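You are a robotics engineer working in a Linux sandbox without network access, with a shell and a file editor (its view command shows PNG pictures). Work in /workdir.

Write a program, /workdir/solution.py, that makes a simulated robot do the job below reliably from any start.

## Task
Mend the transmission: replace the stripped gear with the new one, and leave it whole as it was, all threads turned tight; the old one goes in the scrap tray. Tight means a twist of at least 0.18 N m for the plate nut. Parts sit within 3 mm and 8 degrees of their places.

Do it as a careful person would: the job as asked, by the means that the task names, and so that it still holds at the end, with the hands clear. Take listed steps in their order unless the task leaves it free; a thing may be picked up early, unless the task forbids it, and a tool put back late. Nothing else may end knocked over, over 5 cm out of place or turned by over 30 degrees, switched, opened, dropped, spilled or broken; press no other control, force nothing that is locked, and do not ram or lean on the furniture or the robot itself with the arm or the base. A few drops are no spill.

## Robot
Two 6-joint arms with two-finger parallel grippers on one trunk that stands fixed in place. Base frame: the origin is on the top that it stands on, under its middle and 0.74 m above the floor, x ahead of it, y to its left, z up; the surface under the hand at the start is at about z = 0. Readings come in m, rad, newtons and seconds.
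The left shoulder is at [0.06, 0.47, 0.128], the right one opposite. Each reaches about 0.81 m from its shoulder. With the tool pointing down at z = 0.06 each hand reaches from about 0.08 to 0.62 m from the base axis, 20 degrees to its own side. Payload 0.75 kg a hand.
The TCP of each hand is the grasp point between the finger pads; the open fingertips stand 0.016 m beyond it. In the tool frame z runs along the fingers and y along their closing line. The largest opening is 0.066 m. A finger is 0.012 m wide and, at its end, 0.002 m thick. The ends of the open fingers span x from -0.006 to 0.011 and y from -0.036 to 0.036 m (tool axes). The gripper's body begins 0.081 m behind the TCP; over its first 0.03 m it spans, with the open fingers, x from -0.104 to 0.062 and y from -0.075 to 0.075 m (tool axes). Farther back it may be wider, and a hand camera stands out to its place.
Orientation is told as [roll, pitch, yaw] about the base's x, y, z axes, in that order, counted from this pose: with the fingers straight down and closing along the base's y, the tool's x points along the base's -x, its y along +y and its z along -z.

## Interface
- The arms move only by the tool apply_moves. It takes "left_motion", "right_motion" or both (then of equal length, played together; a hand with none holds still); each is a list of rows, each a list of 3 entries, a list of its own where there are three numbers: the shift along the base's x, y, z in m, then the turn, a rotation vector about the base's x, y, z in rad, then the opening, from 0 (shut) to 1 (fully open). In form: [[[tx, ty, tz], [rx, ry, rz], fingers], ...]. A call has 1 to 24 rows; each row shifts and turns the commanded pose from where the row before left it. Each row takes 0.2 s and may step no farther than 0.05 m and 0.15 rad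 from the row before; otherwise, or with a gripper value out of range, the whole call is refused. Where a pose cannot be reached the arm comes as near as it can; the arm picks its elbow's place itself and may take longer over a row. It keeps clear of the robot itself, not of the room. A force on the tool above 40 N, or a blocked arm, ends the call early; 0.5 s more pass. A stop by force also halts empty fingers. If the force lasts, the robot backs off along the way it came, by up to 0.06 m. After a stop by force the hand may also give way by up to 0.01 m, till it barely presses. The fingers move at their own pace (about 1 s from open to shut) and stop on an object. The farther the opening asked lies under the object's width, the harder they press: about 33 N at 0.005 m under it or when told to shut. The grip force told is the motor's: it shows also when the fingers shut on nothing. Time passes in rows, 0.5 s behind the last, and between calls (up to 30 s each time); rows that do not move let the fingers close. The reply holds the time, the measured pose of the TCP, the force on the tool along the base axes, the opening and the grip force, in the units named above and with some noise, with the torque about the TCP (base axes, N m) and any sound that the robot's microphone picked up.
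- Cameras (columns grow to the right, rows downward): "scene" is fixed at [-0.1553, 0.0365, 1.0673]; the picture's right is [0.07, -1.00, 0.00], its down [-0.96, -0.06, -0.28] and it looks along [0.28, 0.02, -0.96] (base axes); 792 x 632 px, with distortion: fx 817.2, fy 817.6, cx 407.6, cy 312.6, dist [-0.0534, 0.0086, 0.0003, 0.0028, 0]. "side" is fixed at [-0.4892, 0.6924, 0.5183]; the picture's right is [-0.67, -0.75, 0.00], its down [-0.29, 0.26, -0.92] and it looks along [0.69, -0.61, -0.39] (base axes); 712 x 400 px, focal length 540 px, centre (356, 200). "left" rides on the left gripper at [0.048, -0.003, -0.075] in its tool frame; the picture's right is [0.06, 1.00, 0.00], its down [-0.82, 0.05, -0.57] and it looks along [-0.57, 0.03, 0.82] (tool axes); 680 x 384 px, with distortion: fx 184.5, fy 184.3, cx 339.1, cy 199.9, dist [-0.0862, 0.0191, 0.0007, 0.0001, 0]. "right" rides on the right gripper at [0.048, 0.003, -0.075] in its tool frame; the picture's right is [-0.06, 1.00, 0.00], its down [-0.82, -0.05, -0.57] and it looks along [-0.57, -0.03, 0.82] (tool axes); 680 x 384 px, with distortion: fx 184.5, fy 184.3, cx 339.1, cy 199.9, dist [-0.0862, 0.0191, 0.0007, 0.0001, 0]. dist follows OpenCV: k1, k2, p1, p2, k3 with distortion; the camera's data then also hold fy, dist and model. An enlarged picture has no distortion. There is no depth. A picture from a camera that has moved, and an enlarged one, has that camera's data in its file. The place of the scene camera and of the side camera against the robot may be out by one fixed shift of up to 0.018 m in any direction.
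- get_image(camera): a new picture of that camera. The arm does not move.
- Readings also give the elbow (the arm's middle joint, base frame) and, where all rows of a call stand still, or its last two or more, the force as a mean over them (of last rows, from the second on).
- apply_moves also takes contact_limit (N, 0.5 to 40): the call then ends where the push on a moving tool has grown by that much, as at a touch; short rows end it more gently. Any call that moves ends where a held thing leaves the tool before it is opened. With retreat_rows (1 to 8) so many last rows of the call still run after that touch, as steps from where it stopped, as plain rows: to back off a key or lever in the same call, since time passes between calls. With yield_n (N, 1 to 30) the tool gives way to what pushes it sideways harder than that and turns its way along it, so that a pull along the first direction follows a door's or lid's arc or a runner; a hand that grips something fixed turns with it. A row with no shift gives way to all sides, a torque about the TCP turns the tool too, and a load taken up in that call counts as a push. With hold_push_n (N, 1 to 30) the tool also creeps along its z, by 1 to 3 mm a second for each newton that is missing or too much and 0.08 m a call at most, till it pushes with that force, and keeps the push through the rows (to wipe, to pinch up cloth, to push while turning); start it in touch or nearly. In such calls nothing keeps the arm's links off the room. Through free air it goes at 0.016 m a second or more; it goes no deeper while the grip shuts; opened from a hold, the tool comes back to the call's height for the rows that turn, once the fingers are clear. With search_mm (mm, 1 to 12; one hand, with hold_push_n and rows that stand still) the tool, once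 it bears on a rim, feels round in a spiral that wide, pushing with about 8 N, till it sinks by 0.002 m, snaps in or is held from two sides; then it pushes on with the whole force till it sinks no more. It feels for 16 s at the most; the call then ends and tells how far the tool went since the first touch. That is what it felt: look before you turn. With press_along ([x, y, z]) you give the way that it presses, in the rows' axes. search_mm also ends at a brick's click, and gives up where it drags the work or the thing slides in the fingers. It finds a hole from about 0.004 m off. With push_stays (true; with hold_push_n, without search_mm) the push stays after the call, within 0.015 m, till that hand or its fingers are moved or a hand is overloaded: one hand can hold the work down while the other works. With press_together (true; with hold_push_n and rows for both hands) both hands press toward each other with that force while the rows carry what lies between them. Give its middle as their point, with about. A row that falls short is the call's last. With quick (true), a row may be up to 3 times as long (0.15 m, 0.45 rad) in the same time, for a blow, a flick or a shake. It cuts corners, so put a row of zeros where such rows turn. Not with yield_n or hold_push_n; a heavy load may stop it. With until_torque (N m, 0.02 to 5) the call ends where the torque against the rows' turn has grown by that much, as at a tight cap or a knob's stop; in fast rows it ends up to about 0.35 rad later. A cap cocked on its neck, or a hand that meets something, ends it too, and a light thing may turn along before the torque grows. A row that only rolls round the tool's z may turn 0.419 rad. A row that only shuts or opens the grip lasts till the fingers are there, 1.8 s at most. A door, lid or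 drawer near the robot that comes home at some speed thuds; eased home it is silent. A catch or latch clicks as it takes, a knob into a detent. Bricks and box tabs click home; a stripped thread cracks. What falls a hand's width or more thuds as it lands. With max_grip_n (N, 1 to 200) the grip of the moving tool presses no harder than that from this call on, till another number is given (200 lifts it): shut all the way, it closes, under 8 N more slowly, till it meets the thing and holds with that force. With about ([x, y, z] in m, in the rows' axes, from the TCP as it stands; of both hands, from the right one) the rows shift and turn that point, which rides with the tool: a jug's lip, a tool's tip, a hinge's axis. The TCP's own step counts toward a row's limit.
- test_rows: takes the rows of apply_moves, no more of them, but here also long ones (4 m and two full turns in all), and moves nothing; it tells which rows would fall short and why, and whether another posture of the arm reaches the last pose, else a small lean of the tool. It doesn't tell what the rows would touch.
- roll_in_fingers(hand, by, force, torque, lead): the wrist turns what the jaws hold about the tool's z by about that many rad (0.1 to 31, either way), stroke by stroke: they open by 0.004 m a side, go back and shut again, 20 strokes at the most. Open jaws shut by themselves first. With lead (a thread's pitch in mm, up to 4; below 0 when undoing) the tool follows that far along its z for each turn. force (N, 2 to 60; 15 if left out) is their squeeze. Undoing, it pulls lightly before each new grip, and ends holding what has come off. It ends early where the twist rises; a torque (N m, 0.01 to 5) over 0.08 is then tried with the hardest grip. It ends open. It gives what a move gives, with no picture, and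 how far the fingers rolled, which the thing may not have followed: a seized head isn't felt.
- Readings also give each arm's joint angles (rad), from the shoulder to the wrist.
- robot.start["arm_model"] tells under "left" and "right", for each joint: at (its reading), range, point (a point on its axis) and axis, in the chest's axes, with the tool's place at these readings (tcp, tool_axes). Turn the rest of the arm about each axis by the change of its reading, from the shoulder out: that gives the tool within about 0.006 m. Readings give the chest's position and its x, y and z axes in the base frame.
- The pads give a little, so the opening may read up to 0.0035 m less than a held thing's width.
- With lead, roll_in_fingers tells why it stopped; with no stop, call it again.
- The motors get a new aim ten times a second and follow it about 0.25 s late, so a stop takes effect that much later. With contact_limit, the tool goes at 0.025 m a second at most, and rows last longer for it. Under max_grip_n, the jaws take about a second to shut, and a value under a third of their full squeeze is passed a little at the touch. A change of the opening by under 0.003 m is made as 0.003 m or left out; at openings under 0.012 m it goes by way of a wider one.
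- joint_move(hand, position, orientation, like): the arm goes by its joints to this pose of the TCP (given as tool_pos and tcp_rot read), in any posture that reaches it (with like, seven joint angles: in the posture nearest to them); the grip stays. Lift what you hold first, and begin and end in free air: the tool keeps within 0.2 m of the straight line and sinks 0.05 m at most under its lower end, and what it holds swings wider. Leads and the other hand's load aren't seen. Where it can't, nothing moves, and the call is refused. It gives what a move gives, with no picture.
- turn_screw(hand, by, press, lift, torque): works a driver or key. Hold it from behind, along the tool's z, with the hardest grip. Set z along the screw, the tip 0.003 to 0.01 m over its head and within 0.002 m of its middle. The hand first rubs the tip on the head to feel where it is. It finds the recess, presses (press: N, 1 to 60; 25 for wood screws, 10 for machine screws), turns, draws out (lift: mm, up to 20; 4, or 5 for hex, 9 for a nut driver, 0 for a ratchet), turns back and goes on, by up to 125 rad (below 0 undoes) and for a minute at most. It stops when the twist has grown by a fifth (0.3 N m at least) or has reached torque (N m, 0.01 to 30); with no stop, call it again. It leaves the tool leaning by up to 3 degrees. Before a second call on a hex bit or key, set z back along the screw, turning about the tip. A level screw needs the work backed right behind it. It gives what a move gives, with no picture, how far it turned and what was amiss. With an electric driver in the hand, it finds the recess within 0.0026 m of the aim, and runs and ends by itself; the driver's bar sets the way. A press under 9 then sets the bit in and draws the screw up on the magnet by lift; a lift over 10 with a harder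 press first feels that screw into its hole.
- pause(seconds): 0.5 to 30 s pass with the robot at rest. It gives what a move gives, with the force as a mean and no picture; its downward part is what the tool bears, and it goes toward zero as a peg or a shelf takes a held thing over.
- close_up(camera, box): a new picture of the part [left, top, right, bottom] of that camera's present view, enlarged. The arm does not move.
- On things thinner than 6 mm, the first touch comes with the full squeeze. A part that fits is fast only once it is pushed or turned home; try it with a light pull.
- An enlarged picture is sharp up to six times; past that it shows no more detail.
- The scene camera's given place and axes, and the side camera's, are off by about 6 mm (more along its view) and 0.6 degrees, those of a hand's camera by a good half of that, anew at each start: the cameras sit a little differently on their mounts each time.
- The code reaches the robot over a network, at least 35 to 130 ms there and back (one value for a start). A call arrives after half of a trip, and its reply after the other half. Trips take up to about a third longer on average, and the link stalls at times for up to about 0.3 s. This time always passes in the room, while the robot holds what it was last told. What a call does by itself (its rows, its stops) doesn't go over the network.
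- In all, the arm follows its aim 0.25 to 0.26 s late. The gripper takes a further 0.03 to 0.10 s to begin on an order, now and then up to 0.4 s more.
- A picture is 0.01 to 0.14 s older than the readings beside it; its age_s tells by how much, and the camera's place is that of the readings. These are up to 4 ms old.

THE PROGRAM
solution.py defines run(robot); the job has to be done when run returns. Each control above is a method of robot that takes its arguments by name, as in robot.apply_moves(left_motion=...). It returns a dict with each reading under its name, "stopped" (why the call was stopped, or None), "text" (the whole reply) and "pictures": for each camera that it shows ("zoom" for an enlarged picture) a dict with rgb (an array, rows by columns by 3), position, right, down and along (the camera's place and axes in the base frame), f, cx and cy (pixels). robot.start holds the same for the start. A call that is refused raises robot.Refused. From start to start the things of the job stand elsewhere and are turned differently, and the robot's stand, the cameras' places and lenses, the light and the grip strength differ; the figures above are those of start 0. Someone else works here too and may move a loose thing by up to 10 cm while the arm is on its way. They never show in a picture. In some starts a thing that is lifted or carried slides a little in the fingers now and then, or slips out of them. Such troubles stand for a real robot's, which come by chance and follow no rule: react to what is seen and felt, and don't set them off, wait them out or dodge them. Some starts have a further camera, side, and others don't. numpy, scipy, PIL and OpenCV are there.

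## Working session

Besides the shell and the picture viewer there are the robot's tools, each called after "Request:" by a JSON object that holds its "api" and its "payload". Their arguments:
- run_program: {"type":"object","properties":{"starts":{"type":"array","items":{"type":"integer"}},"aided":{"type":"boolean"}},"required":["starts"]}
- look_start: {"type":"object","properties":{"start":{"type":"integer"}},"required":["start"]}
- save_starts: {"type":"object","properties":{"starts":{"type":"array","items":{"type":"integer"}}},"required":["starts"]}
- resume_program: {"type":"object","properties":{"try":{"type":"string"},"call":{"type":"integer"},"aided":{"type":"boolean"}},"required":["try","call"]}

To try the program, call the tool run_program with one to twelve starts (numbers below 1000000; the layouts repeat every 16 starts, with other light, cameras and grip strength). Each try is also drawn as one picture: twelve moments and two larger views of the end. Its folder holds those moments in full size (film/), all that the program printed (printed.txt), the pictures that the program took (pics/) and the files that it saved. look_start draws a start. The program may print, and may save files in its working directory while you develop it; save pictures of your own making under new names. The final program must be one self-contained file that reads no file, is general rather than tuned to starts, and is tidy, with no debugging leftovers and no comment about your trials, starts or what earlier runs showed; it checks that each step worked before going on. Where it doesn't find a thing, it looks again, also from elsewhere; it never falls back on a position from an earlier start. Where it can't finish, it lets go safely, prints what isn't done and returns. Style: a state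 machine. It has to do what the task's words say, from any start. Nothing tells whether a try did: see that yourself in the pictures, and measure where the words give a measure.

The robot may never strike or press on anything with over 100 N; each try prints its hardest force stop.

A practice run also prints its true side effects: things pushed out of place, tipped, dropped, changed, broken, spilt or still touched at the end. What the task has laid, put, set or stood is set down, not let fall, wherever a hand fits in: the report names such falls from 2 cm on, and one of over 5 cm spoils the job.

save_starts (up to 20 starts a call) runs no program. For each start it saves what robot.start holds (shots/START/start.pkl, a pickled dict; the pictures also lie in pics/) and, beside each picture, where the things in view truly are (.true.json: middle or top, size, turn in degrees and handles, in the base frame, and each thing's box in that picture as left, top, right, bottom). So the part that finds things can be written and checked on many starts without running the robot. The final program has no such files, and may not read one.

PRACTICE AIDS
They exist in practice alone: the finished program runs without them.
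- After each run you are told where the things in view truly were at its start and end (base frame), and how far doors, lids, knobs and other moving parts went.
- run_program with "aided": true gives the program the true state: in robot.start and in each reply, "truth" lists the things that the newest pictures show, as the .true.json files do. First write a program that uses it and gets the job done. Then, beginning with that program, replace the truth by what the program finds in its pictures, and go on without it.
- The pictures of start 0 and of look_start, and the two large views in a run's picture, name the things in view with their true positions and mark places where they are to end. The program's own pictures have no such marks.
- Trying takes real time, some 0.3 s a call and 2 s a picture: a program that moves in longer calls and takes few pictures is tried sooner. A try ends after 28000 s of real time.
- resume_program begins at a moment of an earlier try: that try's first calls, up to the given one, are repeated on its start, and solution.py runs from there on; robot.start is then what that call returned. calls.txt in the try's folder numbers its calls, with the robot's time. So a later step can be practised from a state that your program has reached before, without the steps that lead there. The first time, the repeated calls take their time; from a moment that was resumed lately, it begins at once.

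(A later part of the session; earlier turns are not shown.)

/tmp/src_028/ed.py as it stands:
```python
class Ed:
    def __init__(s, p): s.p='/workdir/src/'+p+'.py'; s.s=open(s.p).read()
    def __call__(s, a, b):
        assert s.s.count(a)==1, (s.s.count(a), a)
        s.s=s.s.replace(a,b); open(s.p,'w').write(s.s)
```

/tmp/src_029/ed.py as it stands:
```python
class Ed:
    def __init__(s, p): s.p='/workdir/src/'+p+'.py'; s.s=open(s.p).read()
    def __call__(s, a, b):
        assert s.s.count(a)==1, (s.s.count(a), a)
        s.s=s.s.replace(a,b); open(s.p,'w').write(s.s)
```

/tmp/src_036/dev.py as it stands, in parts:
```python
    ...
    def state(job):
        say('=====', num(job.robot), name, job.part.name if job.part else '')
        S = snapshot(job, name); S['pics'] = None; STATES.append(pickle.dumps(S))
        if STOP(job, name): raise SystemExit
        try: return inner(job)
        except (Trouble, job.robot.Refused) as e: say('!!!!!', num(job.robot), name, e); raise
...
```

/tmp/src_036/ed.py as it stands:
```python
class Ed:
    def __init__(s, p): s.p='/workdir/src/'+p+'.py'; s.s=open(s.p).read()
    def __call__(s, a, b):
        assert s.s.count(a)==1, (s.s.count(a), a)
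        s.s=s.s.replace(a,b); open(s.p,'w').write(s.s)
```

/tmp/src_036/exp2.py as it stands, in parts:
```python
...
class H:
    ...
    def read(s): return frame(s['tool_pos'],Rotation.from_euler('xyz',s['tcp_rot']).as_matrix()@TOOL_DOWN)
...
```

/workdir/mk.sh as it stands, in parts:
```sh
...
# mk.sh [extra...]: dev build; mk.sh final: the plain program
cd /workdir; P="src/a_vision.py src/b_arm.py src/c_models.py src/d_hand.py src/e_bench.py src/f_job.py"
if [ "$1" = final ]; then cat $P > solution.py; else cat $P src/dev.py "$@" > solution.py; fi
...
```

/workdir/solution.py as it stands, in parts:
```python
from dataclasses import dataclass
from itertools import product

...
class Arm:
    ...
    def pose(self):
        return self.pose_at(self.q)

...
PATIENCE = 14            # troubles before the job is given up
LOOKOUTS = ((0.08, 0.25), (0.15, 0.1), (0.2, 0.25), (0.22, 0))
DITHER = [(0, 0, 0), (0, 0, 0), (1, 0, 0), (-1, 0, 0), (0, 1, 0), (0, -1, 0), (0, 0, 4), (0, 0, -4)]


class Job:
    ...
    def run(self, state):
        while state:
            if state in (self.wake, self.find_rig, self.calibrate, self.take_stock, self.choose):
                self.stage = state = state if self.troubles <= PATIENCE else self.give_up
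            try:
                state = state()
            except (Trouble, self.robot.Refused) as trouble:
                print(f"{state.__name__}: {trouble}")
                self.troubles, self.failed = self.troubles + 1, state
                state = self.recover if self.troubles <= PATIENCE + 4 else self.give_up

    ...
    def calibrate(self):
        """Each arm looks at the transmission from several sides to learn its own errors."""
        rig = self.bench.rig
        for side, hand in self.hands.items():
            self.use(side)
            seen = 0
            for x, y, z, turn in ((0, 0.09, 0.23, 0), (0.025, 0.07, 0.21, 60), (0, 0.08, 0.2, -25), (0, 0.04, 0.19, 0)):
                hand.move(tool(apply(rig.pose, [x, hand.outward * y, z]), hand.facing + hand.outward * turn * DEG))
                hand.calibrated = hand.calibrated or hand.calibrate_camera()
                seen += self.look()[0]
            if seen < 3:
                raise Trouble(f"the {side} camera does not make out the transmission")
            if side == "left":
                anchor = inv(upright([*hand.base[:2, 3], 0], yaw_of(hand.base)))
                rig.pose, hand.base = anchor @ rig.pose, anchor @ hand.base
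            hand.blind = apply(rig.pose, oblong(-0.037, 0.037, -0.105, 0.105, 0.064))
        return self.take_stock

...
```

```bash
cd /workdir && cat src/d_hand.py
```

```text
# --------------------------------------------------------------------------- hands

TIP = 0.016                        # the fingertips stand this far beyond the grasp point
FINGER_CORNER = np.array([0.0084, 0, TIP])
FINGER_BACK, FINGER_FRONT = np.array([0.192, 0.466, -1]), np.array([-0.354, 0.099, -1])


def finger_corners(opening, sign):
    near = FINGER_CORNER + sign * opening / 2 * EY
    return near, near - 0.01 * EX, near + sign * 0.0017 * EY, np.array([1, sign, 1])


def finger_edges(opening):
    edges = []
    for sign in (-1, 1):
        near, far, outer, mirror = finger_corners(opening - 0.0002, sign)
        back, front = FINGER_BACK * mirror, FINGER_FRONT * mirror
        edges += [line(near - 0.001 * EX, far + 0.001 * EX, sign * EY, DARK, 16),
                  line(outer + 0.001 * back, outer + 0.018 * back, -EX, DARK, 20),
                  line(far + 0.001 * front, far + 0.018 * front, sign * EY, DARK, 20)]
    return np.vstack(edges)


def finger_hull(opening, sign):
    near, far, outer, mirror = finger_corners(opening, sign)
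    return np.array([near, far, outer, outer + 0.08 * FINGER_BACK * mirror,
                     far + 0.08 * FINGER_FRONT * [1, 0, 1], far + 0.08 * np.array([-0.354, 0.466 * sign, -1])])


def finger_points(opening):
    return np.vstack([hull[[0, 1, 2, 2]] + t * (hull[[4, 4, 3, 5]] - hull[[1, 1, 2, 2]])
                      for hull in (finger_hull(opening, -1), finger_hull(opening, 1)) for t in np.linspace(0, 1, 9)])


def gripper_points(opening):
    """Points on the fingers, the camera and the underside of the gripper's body."""
    body = [[x, y, -0.079] for x in np.linspace(-0.104, 0.062, 13) for y in np.linspace(-0.075, 0.075, 11)]
    return np.vstack([finger_points(opening), body, oblong(0.035, 0.065, -0.02, 0.02, -0.06)])


class Hand(Arm):
    """An arm with its gripper, its camera and the part that it holds."""

    def __init__(self, robot, side):
        super().__init__(robot, side)
        self.lens = View(robot.start["pictures"][side])
        self.mount = inv(self.reading()) @ self.lens.told
        self.part = self.grasp = self.blind = None
        self.calibrated = False
        self.outward = 1 if side == "left" else -1
        self.facing = -self.outward * 90 * DEG

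    @property
    def camera(self):
        return self.pose @ self.mount

    @property
    def load(self):
        """The pose of the held part."""
        return self.pose @ self.grasp

    def aim(self, pose, facing, keyed=False):
        """The tool's pose that has the held part at this pose, turned so that the hand faces about this way."""
        yaw = yaw_of(self.load) + facing - heading(self.pose)
        if keyed:
            yaw += wrap(yaw_of(pose) - yaw, self.part.period)
        return upright(pose[:3, 3], yaw) @ inv(self.grasp)

    @property
    def holds(self):
        return self["width"] > 0.003 and self["finger_force"] > 3

    def grips(self, part):
        return self.holds and -0.0035 < self["width"] - part.width < 0.0016

    @property
    def sits_well(self):
        """Whether the held part is square to the fingers and deep enough between them."""
        return -self.grasp[2, 2] > np.cos(7 * DEG) and self.grasp[2, 3] < TIP + self.part.height - 0.003

    def picture(self, points, grow=10):
        """An enlarged picture of these points, in which the fingers count as hidden."""
        self.lens.pose = self.camera
        box = self.lens.box_round(points, grow)
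        if box is None or box[1] > 0.6 * self.lens.size[1]:
            raise Trouble(f"the {self.side} camera does not face what it should look at")
        box[3] = min(box[3], int(0.66 * self.lens.size[1]))
        view = View(self.robot.close_up(camera=self.side, box=box)["pictures"]["zoom"])
        view.pose = self.camera
        for sign in (-1, 1):
            view.cover(apply(inv(self.mount), finger_hull(self["width"], sign)), 5)
        return view

    def mask_load(self, view):
        if self.part:
            view.cover(apply(inv(self.mount) @ self.grasp, self.part.hull(0.0015)))
        return view

    def bench_picture(self, points):
        """A picture of the bench top, in which the load and the transmission count as hidden too."""
        view = self.mask_load(self.picture(points))
        view.cover(apply(inv(self.camera), self.blind))
        return view

    def calibrate_camera(self):
        """Finds the camera's place on the gripper from the outline of the fingers."""
        edges = finger_edges(self["width"])
        view = self.picture(apply(self.pose, edges[:, :3]), 14)
        view.covered[:] = 0
        lever = adjoint(self.mount)
        fit = search_fit(view, fixed(edges), inv(self.mount), lever @ spread(0.25, 3.5) @ lever.T, 0.8)
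        if fit.share > 0.6:
            self.mount = inv(fit.pose)
        return fit.share > 0.6

    def expect(self, pose, doubt=0.0):
        """A thing's pose in the camera, its covariance, and how it depends on the arm's filter."""
        H = -adjoint(inv(pose) @ self.pose) @ self.sensitivity()
        lever = adjoint(inv(pose) @ self.camera)
        return inv(self.camera) @ pose, H @ self.cov @ H.T + lever @ spread(0.08, 0.15) @ lever.T + doubt, H

    def sight_fixed(self, view, model, pose, doubt=0.0, tries=8, **options):
        """Corrects the arm's pose by a model that stands at this pose; gives the model's pose, or None."""
        prior, cov, H = self.expect(pose, doubt)
        fit = search_fit(view, model, prior, cov, 0.72, tries, **options)
        if fit.share < 0.55 or fit.count < 30:
            return None
        step, narrowed = fit.cautious()
        self.learn(H, cov, step, narrowed)
        view.pose = self.camera
        return self.camera @ nudge(prior, step)

    def sight_lying(self, thing, pose, half):
        """The pose of a thing that stands upright within half of this pose (with 0: at it), or None."""
        reach = thing.hull(max(half, 0.008)).clip([-1, -1, 0], [1, 1, thing.height])
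        view = self.bench_picture(apply(pose, reach))
        guesses = sweep(view, thing.face, pose[:3, 3], half, 0.0007, thing.turns(yaw_of(pose)), 3) if half else [pose]
        for guess in guesses:
            guess = polish(view, thing.edges, guess, 0.003, 8 * DEG * bool(thing.period))
            found = self.sight_fixed(view, thing.edges, guess, spread([0.3, 0.3, 3], [2, 2, thing.doubt]), 0)
            if found is not None:
                return upright([*found[:2, 3], pose[2, 3]], yaw_of(found))
        return None

    def sight_held(self, view=None):
        """Measures how the held part sits in the fingers; it may have slid."""
        part, load = self.part, self.load
        view = view or self.picture(apply(load, part.hull(0.008)))
        prior = inv(self.mount) @ self.grasp
        axes = adjoint(frame(R=self.grasp[:3, :3].T))
        fits = []
        for drop, doubt in ((0, 1), (0.003, 3), (0.006, 3), (-0.003, 3), (0.009, 3)):
            cov = axes @ spread([0.7, 0.7 * doubt, 10], [1.2 * doubt, 0.5, 1.2 * doubt]) @ axes.T
            turn = min(part.period / 2, 30 * DEG if part.radius > 0.01 else 4 * DEG)
            guess = polish(view, part.edges, shifted(load, -drop * EZ), 0.005, turn)
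            fits += [Fit(view, part.edges, prior, cov, inv(self.camera) @ guess)]
            if doubt > 1:
                fits += [Fit(view, part.edges, prior, cov, inv(self.camera) @ guess, reaches=(12, 9, 6, 4, 3, 2, 2))]
            fit = max(fits, key=lambda fit: fit.merit)
            if fit.share > 0.8:
                break
        if fit.share > 0.55 and fit.count > 20:
            self.grasp = self.mount @ fit.pose
            return True
        return False
```

```bash
cd /workdir && cat > /tmp/e.py <<'EOF'
exec(open('/workdir/src/ed.py').read())
rep=Ed('a_vision')
rep('''from dataclasses import dataclass
''','''"""Mends the transmission: takes it apart, scraps the stripped gear, and builds it up again with the new one.

The hand cameras find each thing by fitting a model of its edges, and the same fits correct the
soft arms' own pose. The job itself is the state machine Job, at the end of this file.
"""
from dataclasses import dataclass
''')
rep=Ed('f_job')
rep('''LOOKOUTS = ((0.08, 0.25), (0.15, 0.1), (0.2, 0.25), (0.22, 0))
DITHER = [(0, 0, 0), (0, 0, 0), (1, 0, 0), (-1, 0, 0), (0, 1, 0), (0, -1, 0), (0, 0, 4), (0, 0, -4)]
''','''
# Where a hand looks out over its side of the bench (x, y), and at the transmission (x, y, z, turn).
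LOOKOUTS = ((0.08, 0.25), (0.15, 0.1), (0.2, 0.25), (0.22, 0))
BEARING_POSES = ((0, 0.09, 0.23, 0), (0.025, 0.07, 0.21, 60), (0, 0.08, 0.2, -25), (0, 0.04, 0.19, 0))

# The shifts (mm) and turns (degrees) with which a part is offered to its shaft, one after the other.
DITHER = ((0, 0, 0), (0, 0, 0), (1, 0, 0), (-1, 0, 0), (0, 1, 0), (0, -1, 0), (0, 0, 4), (0, 0, -4))
''')
rep('''in ((0, 0.09, 0.23, 0), (0.025, 0.07, 0.21, 60), (0, 0.08, 0.2, -25), (0, 0.04, 0.19, 0)):''','''in SIGHTINGS:''')
rep('BEARING_POSES','SIGHTINGS')
rep('''except (Trouble, self.robot.Refused) as trouble:
                print(f"{state.__name__}''','''except (Trouble, self.robot.Refused, np.linalg.LinAlgError) as trouble:
                print(f"{state.__name__}''')
EOF
python3 /tmp/e.py && ./mk.sh final && awk 'length>120{print FILENAME": "FNR": "length}' solution.py; python3 -m pyflakes solution.py 2>&1 | head; grep -n -i -E 'start [0-9]|trial|debug|TODO|open\(|pickle|truth' solution.py; grep -n '#' solution.py | grep -v -- '-----' | cut -c1-150; sed -n 1,12p solution.py; cat src/dev.py | head -60
```

```text
1715 solution.py
python3.13: No module named pyflakes
157:# An edge model has a row for each point on an edge: the point, the edge's direction, a
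158:# direction toward the edge's inner side, and the channel that is higher on that side.
160:ALIKE = 25  # so many points on the edges tell as much as one independent pixel
363:TOUCH, SIDE_TOUCH = 9.0, 19.0                            # more force than friction alone shows
364:PASSING = np.radians([0.1, 0.15, 0.15, 0.3, 0.3, 0.3])   # joint errors that change with posture and load
366:# A soft joint needs its aim to lead it: to bear the arm's weight (sag) and to overcome its friction
367:# (slack). Both have a fixed part and a part that grows with each metre of lever.
370:STIFFNESS = np.array([480.0, 480, 480, 80, 80, 80])      # N m per rad of lead
519:                # The arm holds on where it is, and the lead that bears its weight is only roughly known.
584:            # Stiff joints with little to do stay as they are; the wrist makes up for them.
658:# Its frame has the origin on the table under its middle and y along its length. A part's frame
659:# has the origin in the middle of its foot and x toward a corner of its bore.
731:    edges: callable       # its edge model as seen from a point
732:    face: np.ndarray      # a flat edge model to search for it
733:    radius: float         # its outline is a rectangle of these half sides, grown by this radius
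735:    period: float         # the least turn after which it looks the same; 0 if it is round
737:    doubt: float = 0.4    # mm by which its model may be out in height
758:    width: float = 0.0    # what the fingers read on it
759:    tips: float = 0.002   # how high over its foot the fingertips take it
760:    y: float = 0.0        # where its foot sits in the transmission
762:    clear: float = 0.0    # the top of what it slides over
763:    entry: float = 0.0    # where the fit gets close
764:    keyed: bool = False   # it goes on only at certain turns
765:    side: str = ""        # the arm that handles it, and that hand's heading at the transmission
767:    swing: tuple = ()     # for a nut, the headings between which the hand can turn it
768:    place: str = "rig"    # rig, hand, table, tray or lost
769:    home: bool = True     # on the rig, it is seated and fastened
770:    jammed: bool = False  # on the rig, it has to come off again
771:    spot: tuple = None    # its pose and the hand's heading where it is put aside
772:    shunned: tuple = ()   # headings at which the hand failed to take it where it lies
869:TIP = 0.016                        # the fingertips stand this far beyond the grasp point
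1035:# Obstacles are upright prisms: x, y, yaw, the two half sides of a rectangle, a radius round it, top.
1163:HIGH, LOW = 0.19, 0.085  # heights of the grasp point at which a load clears the transmission, and the loose things
1165:TIGHT = 0.35             # N m as read: the twist that is asked for, the wrist's friction and a margin
1166:PATIENCE = 14            # troubles before the job is given up
1168:# Where a hand looks out over its side of the bench (x, y), and at the transmission (x, y, z, turn).
1172:# The shifts (mm) and turns (degrees) with which a part is offered to its shaft, one after the other.
1606:            # The part hides the transmission, so the arm takes its bearings from beside it.
"""Mends the transmission: takes it apart, scraps the stripped gear, and builds it up again with the new one.

The hand cameras find each thing by fitting a model of its edges, and the same fits correct the
soft arms' own pose. The job itself is the state machine Job, at the end of this file.
"""
from dataclasses import dataclass
from itertools import product

import cv2
import numpy as np
from scipy.spatial.transform import Rotation



# ---- development hooks
import pickle, time, os, sys, traceback
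LOG = open('log.txt', 'w', buffering=1)
DATA, MOVES, FITS, PICS = [], [], [], {}
BASE = [0]
np.set_printoptions(suppress=True, linewidth=200)
def say(*a): print(*a, file=LOG)
def num(robot): return BASE[0] + robot._n
def where():
    f = sys._getframe(2); names = []
    while f and len(names) < 3:
        if f.f_code.co_name == 'run': break
        if f.f_code.co_name not in ('play', '<module>', 'logged', 'wrapped', 'move', 'state'): names.append(f.f_code.co_name)
        f = f.f_back
    return '<'.join(names)
def eul(T): return (Rotation.from_matrix(T[:3, :3]).as_euler('xyz') / DEG).round(1)
def mm(T): return (T[:3, 3] * 1e3).round(1)
_take = Arm.take_reply
def logged(s, o):
    _take(s, o); T = s.pose
    ex = [l for l in o['text'].split('\n') if not l.startswith(('left_', 'right_', 'chest', 'time', 'left joints allow', 'right joints allow', 'truth', 'stops so far'))]
    lag = (s.command[:3, 3] - s['tool_pos']) * 1e3 if hasattr(s, 'command') else np.zeros(3)
    say(num(s.robot), s.side[0], where(), 't%.0f' % o['time_s'], mm(T), eul(T[:3, :3] @ TOOL_DOWN), *(('load', mm(s.load), eul(s.load)) if getattr(s, 'part', None) else ()),
        'lag', lag.round(1), 'F', s['contact_force'], 'Mz', s['moment'][2], 'w', s['width'], s['finger_force'], ex or '')
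Arm.take_reply = logged
_play = Arm.play
def play(s, rows, *a, **k):
    before = s.q; out = _play(s, rows, *a, **k)
    MOVES.append(dict(side=s.side, before=before, rows=np.array(rows[-3:]), q=s.q, drift=s.drift, friction=s.friction, adrift=s.adrift, F=s['contact_force'], M=s['moment'], where=where(), held=s.part and s.part.name, ok=out, n=num(s.robot)))
    return out
Arm.play = play
_fit = Fit.__init__
def fit_init(s, *a, **k): _fit(s, *a, **k); FITS.append(s)
Fit.__init__ = fit_init
_view = View.__init__
def view_init(s, p): _view(s, p); s.pic = p
View.__init__ = view_init
UNIT = np.r_[[DEG] * 3, [MM] * 3]
def spy(cls, name):
    inner = getattr(cls, name)
    def wrapped(me, *a, **k):
        s = me if cls is Hand else me.hand
        FITS.clear(); T = s.pose; before = dict(mount=s.mount, grasp=s.grasp, cov=s.cov.copy(), true=T); t = time.time()
        part = a[0] if a and isinstance(a[0], Thing) else s.part
        out = inner(me, *a, **k)
        if not FITS: return out
        f = max(FITS, key=lambda f: f.merit)
        if name == 'sight_held': extra = 'grasp %s %s change %s' % (mm(s.grasp), eul(TOOL_DOWN @ s.grasp[:3, :3]), (between(before['grasp'], s.grasp) / UNIT).round(1))
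        elif name == 'calibrate_camera': extra = str((between(before['mount'], s.mount) / UNIT).round(1))
        elif name == 'foot_on_rig': extra = 'proud %s %s' % (out and round((out - part.foot) * 1e3, 1), eul(f.view.pose @ f.pose))
        else: extra = 'moved %s %s' % (((s.pose - T)[:3, 3] * 1e3).round(1), (between(T, s.pose)[:3] / DEG).round(2))
        ok = out is not None and out is not False
        if name == 'sight_lying' and ok: extra += ' at %s %s off %s' % (mm(out), eul(out)[2], mm(out - a[1]))
        if name == 'sight_fixed' and sys._getframe(1).f_code.co_name == 'sight_lying': return out
        say(num(s.robot), '   ', name, part.name if part else '', ok, 'share %.2f n %d strain %.1f fits %d %.1fs' % (f.share, f.count, f.strain, len(FITS), time.time() - t), extra)
        pic = dict(f.view.pic); pic['rgb'] = cv2.imencode('.jpg', pic['rgb'], [cv2.IMWRITE_JPEG_QUALITY, 97, cv2.IMWRITE_JPEG_SAMPLING_FACTOR, cv2.IMWRITE_JPEG_SAMPLING_FACTOR_444])[1]
        DATA.append(dict(before, tag=name + ' ' + (part.name if part else ''), side=s.side, n=num(s.robot), pic=pic, covered=np.packbits(f.view.covered), pose=f.pose, edges=f.edges, good=getattr(f, 'good', None), ok=ok, w=s['width'], q=s.q,
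                         args=[x for x in a if isinstance(x, (np.ndarray, float))], fitted=[p.name for p in JOB.bench.fitted], rig=JOB.bench.rig.pose, after=s.pose))
```

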